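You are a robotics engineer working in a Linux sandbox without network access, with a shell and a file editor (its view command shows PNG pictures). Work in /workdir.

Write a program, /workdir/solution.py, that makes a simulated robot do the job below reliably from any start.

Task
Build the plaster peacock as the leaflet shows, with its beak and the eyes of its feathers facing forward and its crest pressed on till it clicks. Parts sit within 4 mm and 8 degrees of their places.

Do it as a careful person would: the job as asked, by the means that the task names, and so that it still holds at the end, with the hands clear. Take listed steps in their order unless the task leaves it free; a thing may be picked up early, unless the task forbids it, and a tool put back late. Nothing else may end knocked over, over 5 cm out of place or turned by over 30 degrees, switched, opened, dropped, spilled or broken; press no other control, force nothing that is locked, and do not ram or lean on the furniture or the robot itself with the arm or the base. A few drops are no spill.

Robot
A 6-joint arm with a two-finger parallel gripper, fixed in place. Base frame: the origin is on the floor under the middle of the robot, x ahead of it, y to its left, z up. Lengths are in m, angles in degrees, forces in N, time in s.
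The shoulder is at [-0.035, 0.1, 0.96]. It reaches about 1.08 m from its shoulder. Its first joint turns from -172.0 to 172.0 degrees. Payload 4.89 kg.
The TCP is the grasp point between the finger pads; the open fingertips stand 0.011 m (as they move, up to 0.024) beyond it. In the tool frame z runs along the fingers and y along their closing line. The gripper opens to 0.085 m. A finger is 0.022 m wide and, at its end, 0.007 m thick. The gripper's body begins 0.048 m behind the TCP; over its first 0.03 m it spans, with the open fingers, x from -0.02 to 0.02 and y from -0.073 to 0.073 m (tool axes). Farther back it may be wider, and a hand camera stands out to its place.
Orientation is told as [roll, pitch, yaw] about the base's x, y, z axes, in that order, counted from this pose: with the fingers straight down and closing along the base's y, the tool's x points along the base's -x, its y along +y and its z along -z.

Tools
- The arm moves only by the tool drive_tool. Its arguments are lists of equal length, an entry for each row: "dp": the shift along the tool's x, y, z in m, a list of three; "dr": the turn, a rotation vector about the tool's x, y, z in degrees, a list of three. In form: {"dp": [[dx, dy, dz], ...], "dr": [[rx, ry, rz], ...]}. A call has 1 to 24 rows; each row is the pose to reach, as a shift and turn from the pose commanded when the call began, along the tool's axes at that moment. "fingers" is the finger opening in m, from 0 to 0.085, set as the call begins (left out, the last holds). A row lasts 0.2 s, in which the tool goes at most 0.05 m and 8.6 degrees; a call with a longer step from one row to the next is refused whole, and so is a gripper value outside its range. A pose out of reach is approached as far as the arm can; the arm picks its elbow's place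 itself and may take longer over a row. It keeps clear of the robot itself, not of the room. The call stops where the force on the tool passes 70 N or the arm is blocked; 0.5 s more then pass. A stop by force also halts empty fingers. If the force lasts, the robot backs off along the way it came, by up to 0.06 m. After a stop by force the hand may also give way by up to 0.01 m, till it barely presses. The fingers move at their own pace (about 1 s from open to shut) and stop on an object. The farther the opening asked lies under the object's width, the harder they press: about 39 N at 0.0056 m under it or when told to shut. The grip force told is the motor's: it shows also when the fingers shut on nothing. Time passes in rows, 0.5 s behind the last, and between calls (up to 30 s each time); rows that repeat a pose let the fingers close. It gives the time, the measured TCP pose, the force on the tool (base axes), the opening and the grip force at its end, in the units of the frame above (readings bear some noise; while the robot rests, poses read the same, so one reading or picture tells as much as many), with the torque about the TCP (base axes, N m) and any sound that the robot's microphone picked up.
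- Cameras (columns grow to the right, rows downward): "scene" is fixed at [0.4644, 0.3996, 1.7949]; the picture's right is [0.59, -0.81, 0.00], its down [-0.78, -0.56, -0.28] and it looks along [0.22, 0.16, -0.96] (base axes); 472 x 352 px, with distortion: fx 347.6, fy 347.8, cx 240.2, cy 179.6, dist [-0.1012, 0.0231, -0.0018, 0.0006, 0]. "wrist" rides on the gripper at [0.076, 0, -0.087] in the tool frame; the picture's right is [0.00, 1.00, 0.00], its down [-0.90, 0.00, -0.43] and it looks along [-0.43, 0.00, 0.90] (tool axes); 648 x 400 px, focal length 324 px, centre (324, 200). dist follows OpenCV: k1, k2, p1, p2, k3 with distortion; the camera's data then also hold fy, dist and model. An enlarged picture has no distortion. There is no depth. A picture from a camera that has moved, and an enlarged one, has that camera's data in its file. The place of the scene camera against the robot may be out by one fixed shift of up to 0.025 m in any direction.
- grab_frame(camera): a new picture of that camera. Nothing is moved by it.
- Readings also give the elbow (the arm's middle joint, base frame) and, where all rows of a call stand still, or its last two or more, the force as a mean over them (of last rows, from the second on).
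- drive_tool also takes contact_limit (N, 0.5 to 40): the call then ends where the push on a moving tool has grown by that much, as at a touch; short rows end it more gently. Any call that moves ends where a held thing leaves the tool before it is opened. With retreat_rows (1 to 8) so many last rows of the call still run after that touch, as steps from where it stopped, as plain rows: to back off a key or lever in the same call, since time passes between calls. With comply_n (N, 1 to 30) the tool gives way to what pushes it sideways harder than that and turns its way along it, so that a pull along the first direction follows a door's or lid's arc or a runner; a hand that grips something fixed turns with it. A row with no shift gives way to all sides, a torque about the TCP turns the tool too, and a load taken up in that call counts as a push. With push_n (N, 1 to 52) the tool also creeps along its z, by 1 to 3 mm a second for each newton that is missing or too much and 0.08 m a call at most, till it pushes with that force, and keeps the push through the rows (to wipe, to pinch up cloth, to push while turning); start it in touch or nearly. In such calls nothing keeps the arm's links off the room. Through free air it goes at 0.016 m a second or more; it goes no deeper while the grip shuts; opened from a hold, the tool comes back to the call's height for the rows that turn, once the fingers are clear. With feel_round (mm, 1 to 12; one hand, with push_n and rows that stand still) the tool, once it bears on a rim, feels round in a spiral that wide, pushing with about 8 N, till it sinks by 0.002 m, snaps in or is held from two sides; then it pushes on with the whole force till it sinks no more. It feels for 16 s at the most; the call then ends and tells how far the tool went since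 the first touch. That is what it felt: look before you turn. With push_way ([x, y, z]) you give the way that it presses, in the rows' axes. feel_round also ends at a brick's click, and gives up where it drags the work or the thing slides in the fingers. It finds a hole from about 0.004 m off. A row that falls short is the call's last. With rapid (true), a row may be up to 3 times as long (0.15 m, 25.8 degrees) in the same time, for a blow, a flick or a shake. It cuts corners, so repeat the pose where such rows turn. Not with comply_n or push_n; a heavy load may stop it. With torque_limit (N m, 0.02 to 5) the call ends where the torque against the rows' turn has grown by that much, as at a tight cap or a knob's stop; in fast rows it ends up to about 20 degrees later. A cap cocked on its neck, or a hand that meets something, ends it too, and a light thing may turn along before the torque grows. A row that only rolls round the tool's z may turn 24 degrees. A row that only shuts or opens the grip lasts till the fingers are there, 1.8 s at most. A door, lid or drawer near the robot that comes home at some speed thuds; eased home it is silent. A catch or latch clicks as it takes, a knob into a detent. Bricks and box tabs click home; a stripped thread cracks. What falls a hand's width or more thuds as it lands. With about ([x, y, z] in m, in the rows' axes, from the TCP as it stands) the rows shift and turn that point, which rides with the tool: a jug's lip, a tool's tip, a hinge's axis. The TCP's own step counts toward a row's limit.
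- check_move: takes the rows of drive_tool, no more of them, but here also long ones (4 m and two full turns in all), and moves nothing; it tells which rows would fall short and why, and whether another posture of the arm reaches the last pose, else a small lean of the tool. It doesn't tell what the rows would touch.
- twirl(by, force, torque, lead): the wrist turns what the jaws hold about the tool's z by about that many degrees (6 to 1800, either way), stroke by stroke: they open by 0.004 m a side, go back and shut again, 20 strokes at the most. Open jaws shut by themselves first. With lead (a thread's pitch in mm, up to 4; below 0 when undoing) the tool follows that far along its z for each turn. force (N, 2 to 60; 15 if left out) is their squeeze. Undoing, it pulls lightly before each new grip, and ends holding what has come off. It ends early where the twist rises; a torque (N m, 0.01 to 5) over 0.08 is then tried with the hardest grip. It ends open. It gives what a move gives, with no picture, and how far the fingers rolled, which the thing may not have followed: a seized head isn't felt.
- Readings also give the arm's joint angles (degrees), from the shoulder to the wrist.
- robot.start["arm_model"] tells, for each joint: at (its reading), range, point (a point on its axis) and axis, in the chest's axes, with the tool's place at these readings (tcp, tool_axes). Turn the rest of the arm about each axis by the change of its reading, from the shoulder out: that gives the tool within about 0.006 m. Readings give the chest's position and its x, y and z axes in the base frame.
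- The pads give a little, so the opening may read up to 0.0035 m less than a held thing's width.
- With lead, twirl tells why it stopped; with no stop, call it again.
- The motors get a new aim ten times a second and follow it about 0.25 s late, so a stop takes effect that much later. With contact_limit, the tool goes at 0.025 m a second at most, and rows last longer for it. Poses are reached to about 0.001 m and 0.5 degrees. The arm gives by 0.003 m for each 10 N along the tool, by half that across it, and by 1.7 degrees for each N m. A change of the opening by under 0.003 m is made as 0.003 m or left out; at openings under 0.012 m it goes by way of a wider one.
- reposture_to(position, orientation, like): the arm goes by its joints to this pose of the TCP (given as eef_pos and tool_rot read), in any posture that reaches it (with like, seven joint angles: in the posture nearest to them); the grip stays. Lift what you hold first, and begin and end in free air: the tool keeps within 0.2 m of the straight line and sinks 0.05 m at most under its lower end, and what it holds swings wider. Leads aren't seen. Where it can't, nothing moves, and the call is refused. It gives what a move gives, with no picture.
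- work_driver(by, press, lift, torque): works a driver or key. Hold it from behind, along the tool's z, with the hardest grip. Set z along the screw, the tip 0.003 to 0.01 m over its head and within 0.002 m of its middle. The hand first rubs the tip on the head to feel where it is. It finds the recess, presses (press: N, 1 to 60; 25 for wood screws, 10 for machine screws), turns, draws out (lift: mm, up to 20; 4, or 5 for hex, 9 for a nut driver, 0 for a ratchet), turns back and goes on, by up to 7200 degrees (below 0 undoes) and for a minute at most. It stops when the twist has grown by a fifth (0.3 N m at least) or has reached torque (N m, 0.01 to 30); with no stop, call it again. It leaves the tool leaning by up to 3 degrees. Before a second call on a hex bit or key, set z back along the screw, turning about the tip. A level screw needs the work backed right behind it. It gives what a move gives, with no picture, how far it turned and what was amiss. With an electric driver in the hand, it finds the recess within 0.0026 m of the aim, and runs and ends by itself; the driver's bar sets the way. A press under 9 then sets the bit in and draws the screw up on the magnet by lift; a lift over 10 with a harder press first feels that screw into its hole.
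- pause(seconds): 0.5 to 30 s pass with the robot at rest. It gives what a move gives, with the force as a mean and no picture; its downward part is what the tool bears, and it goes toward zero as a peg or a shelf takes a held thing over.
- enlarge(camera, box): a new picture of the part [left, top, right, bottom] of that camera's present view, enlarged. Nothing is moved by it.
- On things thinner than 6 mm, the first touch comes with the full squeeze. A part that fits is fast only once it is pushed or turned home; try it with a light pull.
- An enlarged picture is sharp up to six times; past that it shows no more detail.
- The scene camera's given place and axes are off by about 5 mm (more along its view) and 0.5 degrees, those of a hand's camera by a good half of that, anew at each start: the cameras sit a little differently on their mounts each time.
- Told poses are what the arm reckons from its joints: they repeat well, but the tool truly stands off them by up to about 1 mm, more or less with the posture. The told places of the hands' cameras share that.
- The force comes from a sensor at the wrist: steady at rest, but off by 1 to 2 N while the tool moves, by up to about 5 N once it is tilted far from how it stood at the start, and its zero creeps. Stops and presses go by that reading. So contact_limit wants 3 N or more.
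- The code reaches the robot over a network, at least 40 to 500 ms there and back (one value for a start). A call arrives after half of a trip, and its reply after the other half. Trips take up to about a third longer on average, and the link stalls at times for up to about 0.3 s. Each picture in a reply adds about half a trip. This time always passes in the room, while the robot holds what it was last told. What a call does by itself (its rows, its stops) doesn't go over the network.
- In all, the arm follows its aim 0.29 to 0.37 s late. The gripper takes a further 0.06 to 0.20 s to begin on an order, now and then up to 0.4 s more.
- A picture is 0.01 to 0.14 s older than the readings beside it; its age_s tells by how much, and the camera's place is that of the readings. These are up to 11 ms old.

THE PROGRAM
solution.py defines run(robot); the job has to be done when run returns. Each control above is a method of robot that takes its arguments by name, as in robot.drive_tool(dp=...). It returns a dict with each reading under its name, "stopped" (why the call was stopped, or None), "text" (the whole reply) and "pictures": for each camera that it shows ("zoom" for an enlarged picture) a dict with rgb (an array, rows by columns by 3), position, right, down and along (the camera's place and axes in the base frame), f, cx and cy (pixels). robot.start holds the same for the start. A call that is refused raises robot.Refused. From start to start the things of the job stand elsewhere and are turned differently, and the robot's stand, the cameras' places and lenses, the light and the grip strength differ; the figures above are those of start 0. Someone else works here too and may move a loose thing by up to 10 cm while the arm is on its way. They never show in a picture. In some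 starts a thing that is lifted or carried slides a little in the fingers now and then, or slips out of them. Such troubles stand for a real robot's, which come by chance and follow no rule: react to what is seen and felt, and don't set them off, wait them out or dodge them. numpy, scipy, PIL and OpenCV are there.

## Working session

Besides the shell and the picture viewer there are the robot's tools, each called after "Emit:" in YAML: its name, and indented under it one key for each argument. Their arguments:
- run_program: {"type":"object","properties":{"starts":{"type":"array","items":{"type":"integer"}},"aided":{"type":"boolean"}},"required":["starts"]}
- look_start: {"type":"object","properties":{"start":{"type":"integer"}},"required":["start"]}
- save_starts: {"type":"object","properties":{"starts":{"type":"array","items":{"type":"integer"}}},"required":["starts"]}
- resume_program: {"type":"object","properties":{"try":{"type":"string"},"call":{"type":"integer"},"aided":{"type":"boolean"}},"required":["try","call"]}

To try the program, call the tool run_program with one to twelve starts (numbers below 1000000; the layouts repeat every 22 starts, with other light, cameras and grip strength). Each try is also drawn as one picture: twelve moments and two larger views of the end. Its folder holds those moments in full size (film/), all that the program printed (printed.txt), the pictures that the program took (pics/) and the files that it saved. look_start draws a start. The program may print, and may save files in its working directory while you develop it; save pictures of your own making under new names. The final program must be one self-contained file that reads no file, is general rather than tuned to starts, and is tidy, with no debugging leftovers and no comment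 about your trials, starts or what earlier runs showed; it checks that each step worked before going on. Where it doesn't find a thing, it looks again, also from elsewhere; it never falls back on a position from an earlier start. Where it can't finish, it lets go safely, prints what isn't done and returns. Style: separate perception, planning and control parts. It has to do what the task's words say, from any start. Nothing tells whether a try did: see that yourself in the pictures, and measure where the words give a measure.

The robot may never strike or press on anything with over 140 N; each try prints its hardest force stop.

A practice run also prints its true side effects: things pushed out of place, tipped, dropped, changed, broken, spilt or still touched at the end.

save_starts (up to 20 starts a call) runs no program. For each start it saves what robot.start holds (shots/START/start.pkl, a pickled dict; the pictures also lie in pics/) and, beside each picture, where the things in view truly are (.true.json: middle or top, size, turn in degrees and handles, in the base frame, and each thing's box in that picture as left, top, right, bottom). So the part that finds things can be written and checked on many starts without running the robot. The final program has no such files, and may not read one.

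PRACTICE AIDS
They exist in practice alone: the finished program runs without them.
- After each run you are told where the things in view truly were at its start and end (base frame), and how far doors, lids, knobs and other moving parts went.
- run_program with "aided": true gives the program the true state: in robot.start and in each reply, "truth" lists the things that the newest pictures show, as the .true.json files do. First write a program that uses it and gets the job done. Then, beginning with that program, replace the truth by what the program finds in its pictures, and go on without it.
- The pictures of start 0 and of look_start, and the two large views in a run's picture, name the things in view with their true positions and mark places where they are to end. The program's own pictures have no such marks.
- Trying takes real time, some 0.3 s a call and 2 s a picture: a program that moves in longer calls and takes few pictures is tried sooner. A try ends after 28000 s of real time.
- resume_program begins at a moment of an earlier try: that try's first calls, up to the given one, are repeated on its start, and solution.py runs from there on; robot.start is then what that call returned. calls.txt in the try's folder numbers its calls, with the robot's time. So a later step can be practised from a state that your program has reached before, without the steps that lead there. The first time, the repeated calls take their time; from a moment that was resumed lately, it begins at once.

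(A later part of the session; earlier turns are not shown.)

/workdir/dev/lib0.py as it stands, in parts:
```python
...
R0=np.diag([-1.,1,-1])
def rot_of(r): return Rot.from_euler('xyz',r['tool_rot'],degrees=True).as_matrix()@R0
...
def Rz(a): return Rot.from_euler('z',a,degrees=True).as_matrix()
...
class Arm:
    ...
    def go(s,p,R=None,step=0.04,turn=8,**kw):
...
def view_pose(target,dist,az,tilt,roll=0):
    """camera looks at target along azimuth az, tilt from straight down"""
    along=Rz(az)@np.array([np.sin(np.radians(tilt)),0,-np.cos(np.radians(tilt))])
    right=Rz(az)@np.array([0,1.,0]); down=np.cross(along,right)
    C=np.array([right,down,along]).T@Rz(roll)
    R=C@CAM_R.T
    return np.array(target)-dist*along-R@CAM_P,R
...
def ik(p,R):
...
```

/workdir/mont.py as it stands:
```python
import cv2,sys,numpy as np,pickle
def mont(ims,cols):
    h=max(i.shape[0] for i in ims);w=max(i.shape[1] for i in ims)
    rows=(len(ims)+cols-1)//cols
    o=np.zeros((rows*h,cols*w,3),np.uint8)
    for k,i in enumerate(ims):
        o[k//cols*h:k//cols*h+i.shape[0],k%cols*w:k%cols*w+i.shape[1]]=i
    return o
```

Emit:
run_program:
  starts: [3]
  aided: true

```text
start 3: the program ran to its end; ended at 60 s after 42 calls; force stops 0; side effects: pk feather4 is still touched; picture: runs/006_start3/film.png
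truly, at the start (base frame, m): peacock plinth middle [0.46, 0.601, 0.788], turned -45.0 degrees; peacock body middle [0.435, 0.433, 0.761], turned -113.0 degrees; peacock neck middle [0.572, 0.376, 0.784], turned -83.0 degrees; green tail feather middle [0.353, 0.842, 0.81], turned -20.0 degrees; yellow tail feather middle [0.751, 0.474, 0.81], turned -37.0 degrees; pink tail feather middle [0.24, 0.884, 0.81], turned -20.0 degrees; purple tail feather middle [0.799, 0.438, 0.81], turned -37.0 degrees; pink tail feather middle [0.703, 0.51, 0.81], turned -37.0 degrees; yellow tail feather middle [0.409, 0.822, 0.81], turned -20.0 degrees; green tail feather middle [0.297, 0.863, 0.81], turned -20.0 degrees; peacock crest middle [0.54, 0.427, 0.749], turned -114.0 degrees
truly, at the end (base frame, m): peacock plinth middle [0.414, 0.661, 0.788], turned 15.0 degrees; peacock body middle [0.435, 0.433, 0.761], turned -113.0 degrees; peacock neck middle [0.572, 0.376, 0.784], turned -83.0 degrees; green tail feather middle [0.353, 0.842, 0.81], turned -20.0 degrees; yellow tail feather middle [0.751, 0.474, 0.81], turned -37.0 degrees; pink tail feather middle [0.24, 0.884, 0.81], turned -20.0 degrees; pink tail feather middle [0.592, 0.419, 0.935], turned 143.0 degrees; yellow tail feather middle [0.409, 0.822, 0.81], turned -20.0 degrees; green tail feather middle [0.297, 0.863, 0.81], turned -20.0 degrees; peacock crest middle [0.54, 0.427, 0.749], turned -114.0 degrees; drying block middle [0.727, 0.492, 0.755], turned -37.0 degrees; leaflet middle [0.656, 0.845, 0.873], turned -50.0 degrees
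-1.3, 0.94], 'ft_torque': [-0.06, 0.04, 0.0], 'gripper_width': 0.0218, 'finger_force': 26.5}
{'stopped': None, 'clock': 29.0, 'eef_pos': [0.4902, 0.6299, 0.8222], 'tool_rot': [0.0, 0.0, -45.1], 'force': [-1.1, -1.7, 0.2], 'mean force': [-1.79, -2.35, 0.95], 'ft_torque': [-0.04, 0.06, 0.03], 'gripper_width': 0.0218, 'finger_force': 26.3}
{'stopped': None, 'clock': 29.9, 'eef_pos': [0.4904, 0.6302, 0.8222], 'tool_rot': [-0.1, 0.0, -45.1], 'force': [-1.1, -1.5, -5.6], 'ft_torque': [0.06, -0.1, -0.03], 'gripper_width': 0.0218, 'finger_force': 26.8}
{'stopped': None, 'clock': 30.9, 'eef_pos': [0.4905, 0.6305, 0.8245], 'tool_rot': [0.5, 0.0, -45.2], 'force': [0.5, -0.1, -8.1], 'ft_torque': [0.19, -0.12, 0.01], 'gripper_width': 0.0218, 'finger_force': 26.4}
{'stopped': None, 'clock': 32.8, 'eef_pos': [0.4635, 0.6593, 0.8273], 'tool_rot': [0.0, 0.2, -25.7], 'force': [0.2, -0.1, -8.0], 'ft_torque': [0.23, -0.12, 0.0], 'gripper_width': 0.0218, 'finger_force': 26.7}
{'stopped': None, 'clock': 34.8, 'eef_pos': [0.4346, 0.683, 0.8264], 'tool_rot': [0.0, 0.4, -5.4], 'force': [0.4, -0.5, -7.9], 'ft_torque': [0.33, 0.01, 0.0], 'gripper_width': 0.0218, 'finger_force': 27.2}
{'stopped': None, 'clock': 36.5, 'eef_pos': [0.4047, 0.7021, 0.8271], 'tool_rot': [0.2, 0.0, 14.5], 'force': [0.3, 0.2, -7.9], 'ft_torque': [0.24, 0.1, -0.01], 'gripper_width': 0.0218, 'finger_force': 26.6}
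{'stopped': None, 'clock': 37.4, 'eef_pos': [0.4045, 0.7019, 0.8227], 'tool_rot': [-0.3, 0.1, 14.4], 'force': [0.0, 0.2, -6.2], 'ft_torque': [0.1, 0.14, -0.02], 'gripper_width': 0.0218, 'finger_force': 26.6}
{'stopped': None, 'clock': 38.8, 'eef_pos': [0.4046, 0.7019, 0.8221], 'tool_rot': [-0.3, 0.0, 14.9], 'force': [0.3, 0.1, 0.2], 'mean force': [0.14, 0.08, -1.02], 'ft_torque': [-0.04, 0.04, 0.02], 'gripper_width': 0.0396, 'finger_force': 0.1}
{'stopped': None, 'clock': 45.7, 'eef_pos': [0.7035, 0.5098, 0.8519], 'tool_rot': [-0.1, -0.2, -37.0], 'force': [0.2, 0.3, 0.3], 'mean force': [0.27, 0.19, 0.44], 'ft_torque': [-0.03, 0.01, 0.0], 'gripper_width': 0.0081, 'finger_force': 27.0}
{'stopped': None, 'clock': 47.2, 'eef_pos': [0.7035, 0.5095, 0.8622], 'tool_rot': [-0.1, -0.2, -37.0], 'force': [0.2, 0.4, -0.3], 'ft_torque': [-0.08, 0.03, -0.03], 'gripper_width': 0.0081, 'finger_force': 27.0}
{'stopped': None, 'clock': 49.0, 'eef_pos': [0.7034, 0.5097, 0.9119], 'tool_rot': [-0.1, -0.2, -37.0], 'force': [0.1, -0.3, -0.4], 'ft_torque': [0.04, -0.01, 0.01], 'gripper_width': 0.0081, 'finger_force': 26.6}
```

```bash
cd /workdir; python3 -c "
from mont import *
log=pickle.load(open('runs/006_start3/log.pkl','rb'))
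im=[l[2]['rgb'][:,:,::-1] for l in log]
a=mont(im[:4],4); b=mont(im[8:]+[cv2.resize(im[4],(472,291))],4); c=mont([x[:,110:540] for x in im[5:8]],3)
o=np.zeros((a.shape[0]*2+400,a.shape[1],3),np.uint8);o[:a.shape[0]]=a;o[a.shape[0]:a.shape[0]+b.shape[0],:b.shape[1]]=b;o[-400:,:c.shape[1]]=c
cv2.imwrite('m0.png',o)"
```

```text
(no output)
```

View /workdir/m0.png

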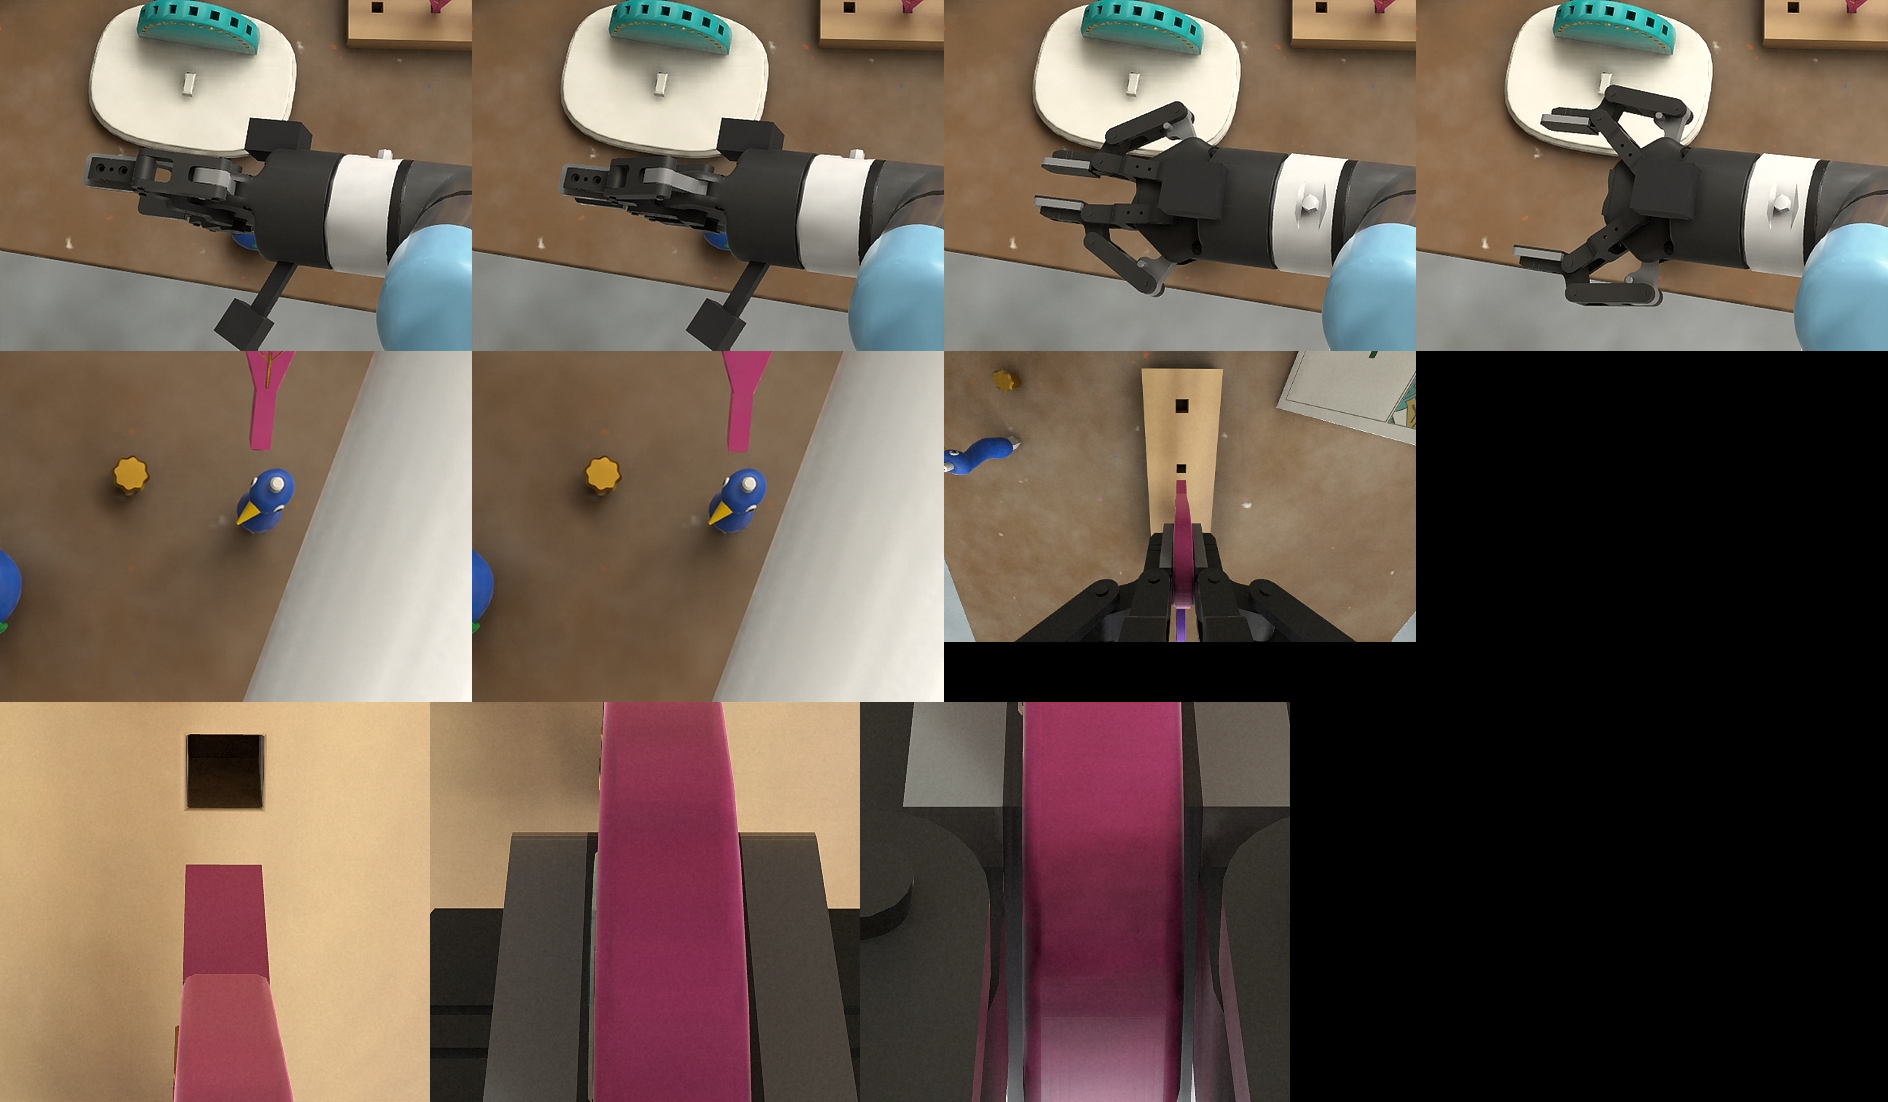

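```bash
cd /workdir; cat dev/lib0.py > solution.py; cat >> solution.py <<'E'
def run(robot):
    a=Arm(robot)
    def rep(tag,r=None):
        r=r or a.r
        e=a.R.T@(np.array(r['eef_pos'])-a.p)*1000
        print(tag,'err',e.round(1),'rot',Rot.from_matrix(a.R.T@rot_of(r)).as_rotvec(degrees=True).round(2),'F',(a.R.T@r['force']).round(1),'T',(a.R.T@r['ft_torque']).round(2),r['stopped'],r['clock'],r['eef_pos'])
    a.go([0.45,0.45,1.05],Rz(20)@R0)
    R=Rz(-37)@R0; p=np.array([0.703,0.510,0.852])
    a.go(p+[0,0,0.1],R,fingers=0.03); rep('arrive')
    for k in range(3): rep('pause',robot.pause(seconds=0.5))
    for ax in (0,1):
        for d in (0.2,0.2,0.2,0.2,-0.2,-0.2,-0.2,-0.2):
            a.go(a.p+R[:,ax]*d/1000); rep('step %d %.1f'%(ax,d))
    a.go(p); rep('down'); a.go(p,fingers=0); rep('shut')
    a.go(p+[0,0,0.023],step=0.004); rep('out')
    for ax,d in ((0,0),(0,0.6),(0,1.0),(0,1.5),(1,0.6),(1,1.0),(1,1.5),(1,-1.),(0,-1.)):
        o=R[:,ax]*d/1000
        a.go(p+o+[0,0,0.023],R); rep('hover %d %.1f'%(ax,d))
        a.go(p+o+[0,0,0.016],R,step=0.0005,contact_limit=3); rep('   in')
        if a.r['stopped']: print(a.r['text'][:300]); rep('   wait',robot.pause(seconds=0.5))
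        a.go(p+o+[0,0,0.023],R); rep('   up')
E
```

```text
(no output)
```

Emit:
run_program:
  starts: [3]
  aided: true

```text
start 3: the program ran to its end; ended at 78 s after 51 calls; force stops 0; side effects: pk feather4 is still touched; picture: runs/007_start3/film.png
truly, at the start (base frame, m): peacock plinth middle [0.46, 0.601, 0.788], turned -45.0 degrees; peacock body middle [0.435, 0.433, 0.761], turned -113.0 degrees; peacock neck middle [0.572, 0.376, 0.784], turned -83.0 degrees; green tail feather middle [0.353, 0.842, 0.81], turned -20.0 degrees; yellow tail feather middle [0.751, 0.474, 0.81], turned -37.0 degrees; pink tail feather middle [0.24, 0.884, 0.81], turned -20.0 degrees; purple tail feather middle [0.799, 0.438, 0.81], turned -37.0 degrees; pink tail feather middle [0.703, 0.51, 0.81], turned -37.0 degrees; yellow tail feather middle [0.409, 0.822, 0.81], turned -20.0 degrees; green tail feather middle [0.297, 0.863, 0.81], turned -20.0 degrees; peacock crest middle [0.54, 0.427, 0.749], turned -114.0 degrees
truly, at the end (base frame, m): peacock plinth middle [0.46, 0.601, 0.788], turned -45.0 degrees; peacock body middle [0.435, 0.433, 0.761], turned -113.0 degrees; peacock neck middle [0.572, 0.376, 0.784], turned -83.0 degrees; green tail feather middle [0.353, 0.842, 0.81], turned -20.0 degrees; yellow tail feather middle [0.751, 0.474, 0.81], turned -37.0 degrees; pink tail feather middle [0.24, 0.884, 0.81], turned -20.0 degrees; pink tail feather middle [0.704, 0.509, 0.833], turned -37.0 degrees; yellow tail feather middle [0.409, 0.822, 0.81], turned -20.0 degrees; green tail feather middle [0.297, 0.863, 0.81], turned -20.0 degrees; peacock crest middle [0.54, 0.427, 0.749], turned -114.0 degrees; drying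 block middle [0.727, 0.492, 0.755], turned -37.0 degrees; leaflet middle [0.656, 0.845, 0.873], turned -50.0 degrees
None 39.6 [0.7028, 0.5102, 0.8749]
   in err [-0.6  0.3 -0.7] rot [ 0.   0.1 -0.1] F [-0.   0.3  0.1] T [ 0.03  0.03 -0.02] None 43.3 [0.7029, 0.5105, 0.8687]
   up err [-0.6  0.1  0. ] rot [ 0.   0.1 -0.1] F [-0.3  0.1  0.4] T [-0.01  0.02  0.01] None 44.2 [0.7027, 0.5103, 0.875]
hover 0 1.5 err [-0.3 -0.   0.5] rot [ 0.   0.1 -0.1] F [-0.4  0.   0.4] T [-0.03  0.02  0.01] None 45.2 [0.702, 0.5107, 0.8745]
   in err [-0.5 -0.2 -0.5] rot [0.  0.1 0. ] F [-0.4  0.1 -0.1] T [ 0.02 -0.06 -0.01] None 48.9 [0.7021, 0.5104, 0.8685]
   up err [-0.6 -0.  -0.3] rot [ 0.   0.2 -0.1] F [-0.3  0.3  0.2] T [ 0.02 -0.    0.  ] None 49.9 [0.7023, 0.5105, 0.8753]
hover 1 0.6 err [-0.   0.2 -0.1] rot [ 0.   0.2 -0.1] F [0.  0.4 0.5] T [ 0.06 -0.04  0.  ] None 50.8 [0.7035, 0.5106, 0.8751]
   in err [ 0.1  0.4 -0.4] rot [ 0.   0.1 -0.1] F [-0.1  0.5 -0.1] T [ 0.08 -0.01 -0.02] None 54.6 [0.7035, 0.5109, 0.8684]
   up err [ 0.4  0.3 -0.2] rot [ 0.   0.1 -0.1] F [-0.   0.3  0.3] T [ 0.03 -0.01 -0.03] None 55.5 [0.7032, 0.511, 0.8752]
hover 1 1.0 err [ 0.4 -0.1 -0.1] rot [ 0.   0.1 -0.1] F [-0.1  0.2  0.2] T [ 0.02  0.01 -0.02] None 56.5 [0.7032, 0.511, 0.8751]
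   in err [-0.7 -0.1  0.4] rot [ 0.   0.1 -0.1] F [0.3 0.2 0.2] T [ 0.03 -0.05 -0.02] None 60.3 [0.7041, 0.5103, 0.8676]
   up err [-0.7 -0.1  0.1] rot [ 0.   0.1 -0.1] F [-0.2  0.   0.3] T [0.02 0.02 0.  ] None 61.3 [0.7041, 0.5103, 0.8749]
hover 1 1.5 err [-0.7 -0.6  0.3] rot [ 0.   0.1 -0.1] F [-0.1 -0.1  0.3] T [0. 0. 0.] None 62.2 [0.7041, 0.5103, 0.8747]
   in err [-0.6 -0.3 -0.3] rot [ 0.1  0.1 -0. ] F [-0.   0.3 -0.1] T [ 0.06 -0.01 -0.01] None 66.0 [0.7042, 0.5106, 0.8683]
   up err [-0.4 -0.1 -0.1] rot [ 0.   0.1 -0.1] F [-0.3  0.3  0.4] T [ 0.04 -0.   -0.01] None 66.9 [0.7042, 0.5109, 0.8751]
hover 1 -1.0 err [-0.3  0.1 -0.2] rot [0.  0.1 0. ] F [-0.   0.3  0.6] T [ 0.04 -0.   -0.01] None 67.9 [0.7027, 0.5091, 0.8752]
   in err [-0.1  0.3  0.2] rot [ 0.   0.1 -0.1] F [-0.2  0.3  0.1] T [-0.03  0.01  0.  ] None 71.6 [0.7027, 0.5094, 0.8678]
   up err [-0.2 -0.3 -0.4] rot [0.  0.1 0. ] F [0.  0.4 0.3] T [ 0.05 -0.02  0.01] None 72.5 [0.7024, 0.5088, 0.8754]
hover 0 -1.0 err [-0.3 -0.1  0. ] rot [0.  0.1 0. ] F [0.2 0.2 0.3] T [ 0.04 -0.05  0.01] None 73.5 [0.704, 0.5091, 0.875]
   in err [ 0.2 -0.3  0. ] rot [0.  0.2 0. ] F [ 1.2  0.1 -0.1] T [0.01 0.17 0.01] None 77.2 [0.7035, 0.5093, 0.868]
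   up err [-0.3 -0.3 -0.4] rot [-0.  -0.1  0. ] F [-0.3  0.3  0.4] T [0.01 0.01 0.03] None 78.2 [0.7039, 0.509, 0.8754]
```

```bash
cd /workdir; cat runs/007_start3/printed.txt | cut -c1-170
```

```text
arrive err [ 0.1  0.2 -0.4] rot [ 0.1  0.2 -0. ] F [0.3 0.  0. ] T [ 0.02 -0.08 -0.02] None 4.3 [0.703, 0.5102, 0.9524]
pause err [ 0.2 -0.  -0.2] rot [-0.   0.1  0. ] F [ 0.4 -0.  -0.3] T [ 0.03 -0.07 -0.02] None 5.3 [0.7028, 0.5101, 0.9522]
pause err [ 0.2 -0.  -0.2] rot [-0.   0.1  0. ] F [0.2 0.1 0. ] T [ 0.05 -0.06 -0.02] None 6.4 [0.7028, 0.5101, 0.9522]
pause err [ 0.2 -0.  -0.2] rot [-0.   0.1  0. ] F [ 0.3  0.3 -0.2] T [ 0.07 -0.05 -0.02] None 7.5 [0.7028, 0.5101, 0.9522]
step 0 0.2 err [ 0.  -0.  -0.1] rot [-0.   0.1  0. ] F [ 0.1  0.  -0.2] T [ 0.05 -0.04 -0.02] None 8.4 [0.7028, 0.5101, 0.9521]
step 0 0.2 err [-0.2 -0.  -0.1] rot [-0.   0.1  0. ] F [ 0.3  0.1 -0.3] T [ 0.06 -0.06 -0.02] None 9.4 [0.7028, 0.5101, 0.9521]
step 0 0.2 err [-0.4 -0.  -0.1] rot [-0.   0.1  0. ] F [ 0.1 -0.1 -0.1] T [ 0.03 -0.03 -0.02] None 10.3 [0.7028, 0.5101, 0.9521]
step 0 0.2 err [-0.7  0.  -0.2] rot [-0.   0.1  0. ] F [ 0.2  0.1 -0.3] T [ 0.05 -0.05 -0.02] None 11.3 [0.7029, 0.5101, 0.9522]
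step 0 -0.2 err [-0.4 -0.  -0.2] rot [-0.   0.1  0. ] F [ 0.2 -0.  -0.3] T [ 0.03 -0.05 -0.02] None 12.2 [0.7028, 0.5101, 0.9522]
step 0 -0.2 err [-0.2 -0.  -0.1] rot [-0.   0.1  0. ] F [ 0.4  0.2 -0.2] T [ 0.05 -0.08 -0.02] None 13.2 [0.7028, 0.5101, 0.9521]
step 0 -0.2 err [ 0.  -0.  -0.1] rot [-0.   0.1  0. ] F [ 0.3  0.  -0.2] T [ 0.04 -0.05 -0.02] None 14.1 [0.7028, 0.5101, 0.9521]
step 0 -0.2 err [ 0.1  0.  -0.2] rot [-0.   0.1  0. ] F [ 0.2 -0.  -0.4] T [ 0.01 -0.05 -0.02] None 15.0 [0.7029, 0.5101, 0.9522]
step 1 0.2 err [ 0.2 -0.2 -0.1] rot [-0.   0.1  0. ] F [ 0.1  0.2 -0.1] T [ 0.06 -0.04 -0.02] None 16.0 [0.7028, 0.5101, 0.9521]
step 1 0.2 err [ 0.2 -0.4 -0.1] rot [-0.   0.1  0. ] F [ 0.3  0.  -0.2] T [ 0.06 -0.06 -0.02] None 16.9 [0.7028, 0.5101, 0.9521]
step 1 0.2 err [ 0.1 -0.2 -0.4] rot [-0.   0.1  0. ] F [ 0.2 -0.  -0.7] T [ 0.01 -0.05 -0.02] None 17.9 [0.7032, 0.5104, 0.9524]
step 1 0.2 err [ 0.2  0.1 -0.3] rot [-0.   0.1  0. ] F [0.2 0.1 0.1] T [ 0.03 -0.02 -0.01] None 18.8 [0.7034, 0.5108, 0.9523]
step 1 -0.2 err [ 0.2  0.3 -0.4] rot [-0.   0.1  0. ] F [0.  0.2 0.1] T [ 0.04 -0.   -0.02] None 19.8 [0.7034, 0.5108, 0.9524]
step 1 -0.2 err [ 0.2  0.5 -0.4] rot [-0.   0.1  0. ] F [ 0.1  0.  -0.1] T [ 0.01 -0.02 -0.01] None 20.7 [0.7034, 0.5108, 0.9524]
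step 1 -0.2 err [ 0.1 -0.2 -0.1] rot [-0.   0.1  0. ] F [-0.3  0.2  0.2] T [ 0.03  0.03 -0.02] None 21.6 [0.7029, 0.5101, 0.9521]
step 1 -0.2 err [ 0.1  0.  -0.2] rot [-0.   0.1  0. ] F [-0.2  0.1 -0.1] T [ 0.01  0.01 -0.02] None 22.6 [0.7029, 0.5101, 0.9522]
down err [-0.   0.3 -0.4] rot [-0.   0.2  0. ] F [-0.1  0.4  0.1] T [ 0.05 -0.03 -0.01] None 23.9 [0.7032, 0.5102, 0.8524]
shut err [-0.   0.3 -0.3] rot [ 0.   0.1 -0.1] F [-0.1  0.2 -0.2] T [ 0.04 -0.03 -0.01] None 25.4 [0.7032, 0.5102, 0.8523]
out err [ 0.2  0.2 -0.1] rot [ 0.   0.1 -0.1] F [-0.1  0.3  0.3] T [ 0.04 -0.    0.  ] None 27.4 [0.703, 0.5103, 0.8751]
hover 0 0.0 err [0.1 0.2 0.2] rot [ 0.   0.1 -0.1] F [0.1 0.3 0.5] T [ 0.02 -0.03  0.01] None 28.3 [0.703, 0.5102, 0.8748]
   in err [-0.4  0.3 -0.2] rot [ 0.   0.1 -0.1] F [-0.3  0.3 -0.2] T [ 0.04  0.03 -0.03] None 32.1 [0.7035, 0.51, 0.8682]
   up err [-0.4  0.3 -0.4] rot [ 0.   0.1 -0.1] F [-0.1  0.3  0.3] T [ 0.05 -0.02  0.02] None 33.0 [0.7035, 0.51, 0.8754]
hover 0 0.6 err [-0.1  0.2 -0.2] rot [ 0.   0.1 -0.1] F [-0.1  0.1  0.1] T [ 0.   -0.01  0.  ] None 33.9 [0.7027, 0.5105, 0.8752]
   in err [ 0.   0.  -0.4] rot [ 0.   0.1 -0.1] F [-0.2  0.3  0.2] T [ 0.03  0.01 -0.01] None 37.7 [0.7025, 0.5104, 0.8684]
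   up err [-0.3  0.1 -0.2] rot [ 0.   0.1 -0.1] F [-0.1 -0.   0.2] T [-0.    0.01  0.  ] None 38.6 [0.7028, 0.5103, 0.8752]
hover 0 1.0 err [-0.7  0.   0.1] rot [0.  0.1 0. ] F [-0.1  0.1  0.4] T [ 0.02 -0.01 -0.01] None 39.6 [0.7028, 0.5102, 0.8749]
   in err [-0.6  0.3 -0.7] rot [ 0.   0.1 -0.1] F [-0.   0.3  0.1] T [ 0.03  0.03 -0.02] None 43.3 [0.7029, 0.5105, 0.8687]
   up err [-0.6  0.1  0. ] rot [ 0.   0.1 -0.1] F [-0.3  0.1  0.4] T [-0.01  0.02  0.01] None 44.2 [0.7027, 0.5103, 0.875]
hover 0 1.5 err [-0.3 -0.   0.5] rot [ 0.   0.1 -0.1] F [-0.4  0.   0.4] T [-0.03  0.02  0.01] None 45.2 [0.702, 0.5107, 0.8745]
   in err [-0.5 -0.2 -0.5] rot [0.  0.1 0. ] F [-0.4  0.1 -0.1] T [ 0.02 -0.06 -0.01] None 48.9 [0.7021, 0.5104, 0.8685]
   up err [-0.6 -0.  -0.3] rot [ 0.   0.2 -0.1] F [-0.3  0.3  0.2] T [ 0.02 -0.    0.  ] None 49.9 [0.7023, 0.5105, 0.8753]
hover 1 0.6 err [-0.   0.2 -0.1] rot [ 0.   0.2 -0.1] F [0.  0.4 0.5] T [ 0.06 -0.04  0.  ] None 50.8 [0.7035, 0.5106, 0.8751]
   in err [ 0.1  0.4 -0.4] rot [ 0.   0.1 -0.1] F [-0.1  0.5 -0.1] T [ 0.08 -0.01 -0.02] None 54.6 [0.7035, 0.5109, 0.8684]
   up err [ 0.4  0.3 -0.2] rot [ 0.   0.1 -0.1] F [-0.   0.3  0.3] T [ 0.03 -0.01 -0.03] None 55.5 [0.7032, 0.511, 0.8752]
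hover 1 1.0 err [ 0.4 -0.1 -0.1] rot [ 0.   0.1 -0.1] F [-0.1  0.2  0.2] T [ 0.02  0.01 -0.02] None 56.5 [0.7032, 0.511, 0.8751]
   in err [-0.7 -0.1  0.4] rot [ 0.   0.1 -0.1] F [0.3 0.2 0.2] T [ 0.03 -0.05 -0.02] None 60.3 [0.7041, 0.5103, 0.8676]
   up err [-0.7 -0.1  0.1] rot [ 0.   0.1 -0.1] F [-0.2  0.   0.3] T [0.02 0.02 0.  ] None 61.3 [0.7041, 0.5103, 0.8749]
hover 1 1.5 err [-0.7 -0.6  0.3] rot [ 0.   0.1 -0.1] F [-0.1 -0.1  0.3] T [0. 0. 0.] None 62.2 [0.7041, 0.5103, 0.8747]
   in err [-0.6 -0.3 -0.3] rot [ 0.1  0.1 -0. ] F [-0.   0.3 -0.1] T [ 0.06 -0.01 -0.01] None 66.0 [0.7042, 0.5106, 0.8683]
   up err [-0.4 -0.1 -0.1] rot [ 0.   0.1 -0.1] F [-0.3  0.3  0.4] T [ 0.04 -0.   -0.01] None 66.9 [0.7042, 0.5109, 0.8751]
hover 1 -1.0 err [-0.3  0.1 -0.2] rot [0.  0.1 0. ] F [-0.   0.3  0.6] T [ 0.04 -0.   -0.01] None 67.9 [0.7027, 0.5091, 0.8752]
   in err [-0.1  0.3  0.2] rot [ 0.   0.1 -0.1] F [-0.2  0.3  0.1] T [-0.03  0.01  0.  ] None 71.6 [0.7027, 0.5094, 0.8678]
   up err [-0.2 -0.3 -0.4] rot [0.  0.1 0. ] F [0.  0.4 0.3] T [ 0.05 -0.02  0.01] None 72.5 [0.7024, 0.5088, 0.8754]
hover 0 -1.0 err [-0.3 -0.1  0. ] rot [0.  0.1 0. ] F [0.2 0.2 0.3] T [ 0.04 -0.05  0.01] None 73.5 [0.704, 0.5091, 0.875]
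   in err [ 0.2 -0.3  0. ] rot [0.  0.2 0. ] F [ 1.2  0.1 -0.1] T [0.01 0.17 0.01] None 77.2 [0.7035, 0.5093, 0.868]
   up err [-0.3 -0.3 -0.4] rot [-0.  -0.1  0. ] F [-0.3  0.3  0.4] T [0.01 0.01 0.03] None 78.2 [0.7039, 0.509, 0.8754]
```

```bash
cd /workdir; cat dev/lib0.py > solution.py; cat >> solution.py <<'E'
def run(robot):
    a=Arm(robot)
    truth={}
    def note(r):
        for o in r.get('truth',[]): truth[(o['name'],round(o['centre'][0],2),round(o['centre'][1],2))]=o
    note(robot.start)
    T={o['name']:o for o in truth.values()}
    log=[]
    def shot(name,box,cam='wrist'):
        r=robot.enlarge(camera=cam,box=[int(b) for b in box]); note(r); log.append((name,a.r['eef_pos'],a.r['tool_rot'],r['pictures']['zoom']))
    def look(name,target,dist,az,tilt,size,roll=0):
        while True:
            p,R=view_pose(target,dist,az,tilt,roll)
            q=ik(p,R)
            if q is not None and q[2]>20 and p[2]>0.93: break
            dist+=0.01; tilt+=1
            if tilt>70: return
        a.go(p,R)
        h=max(323.6*size/dist/2,33.5)
        shot(name,[324-h*1.62,200-h,324+h*1.62,200+h])
    shot('scene',[0,0,472,352],'scene')
    pl=np.array(T['peacock plinth']['centre']); az=np.degrees(np.arctan2(pl[1],pl[0]-.06))
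    def pol(r,a,z): return np.array([.06+r*np.cos(np.radians(a)),r*np.sin(np.radians(a)),z])
    for d in (-1,0,1):
        c=pol(0.42,az+30*d,1.27);t=pol(0.9,az+17*d,0.74);v=t-c
        p,R=view_pose(t,np.linalg.norm(v),np.degrees(np.arctan2(v[1],v[0])),np.degrees(np.arctan2(np.hypot(*v[:2]),-v[2])))
        a.go(p,R); shot('over',[109,0,539,265]); shot('wide',[0,0,648,400])
    fan=pl+Rz(T['peacock plinth']['yaw'])@[0,.042,.02]
    for dist,da,tilt,roll in ((.25,0,30,0),(.3,-60,35,0),(.4,0,35,-80),(.3,60,35,0),(.3,0,30,80)):
        look('plinth',fan,dist,az+da,tilt,0.15,roll)
    for n,sz in (('body',0.09),('neck',0.1),('crest',0.05)):
        c=np.array(T['peacock '+n]['centre']); b=np.degrees(np.arctan2(c[1],c[0]-.06))
        a.go(pol(0.5,b,1.05),Rz(b)@R0)
        for da in (-35,35): look(n,c,0.33,b+da,35,sz)
    pickle.dump((list(truth.values()),log),open('data.pkl','wb'))
E
```

```text
(no output)
```

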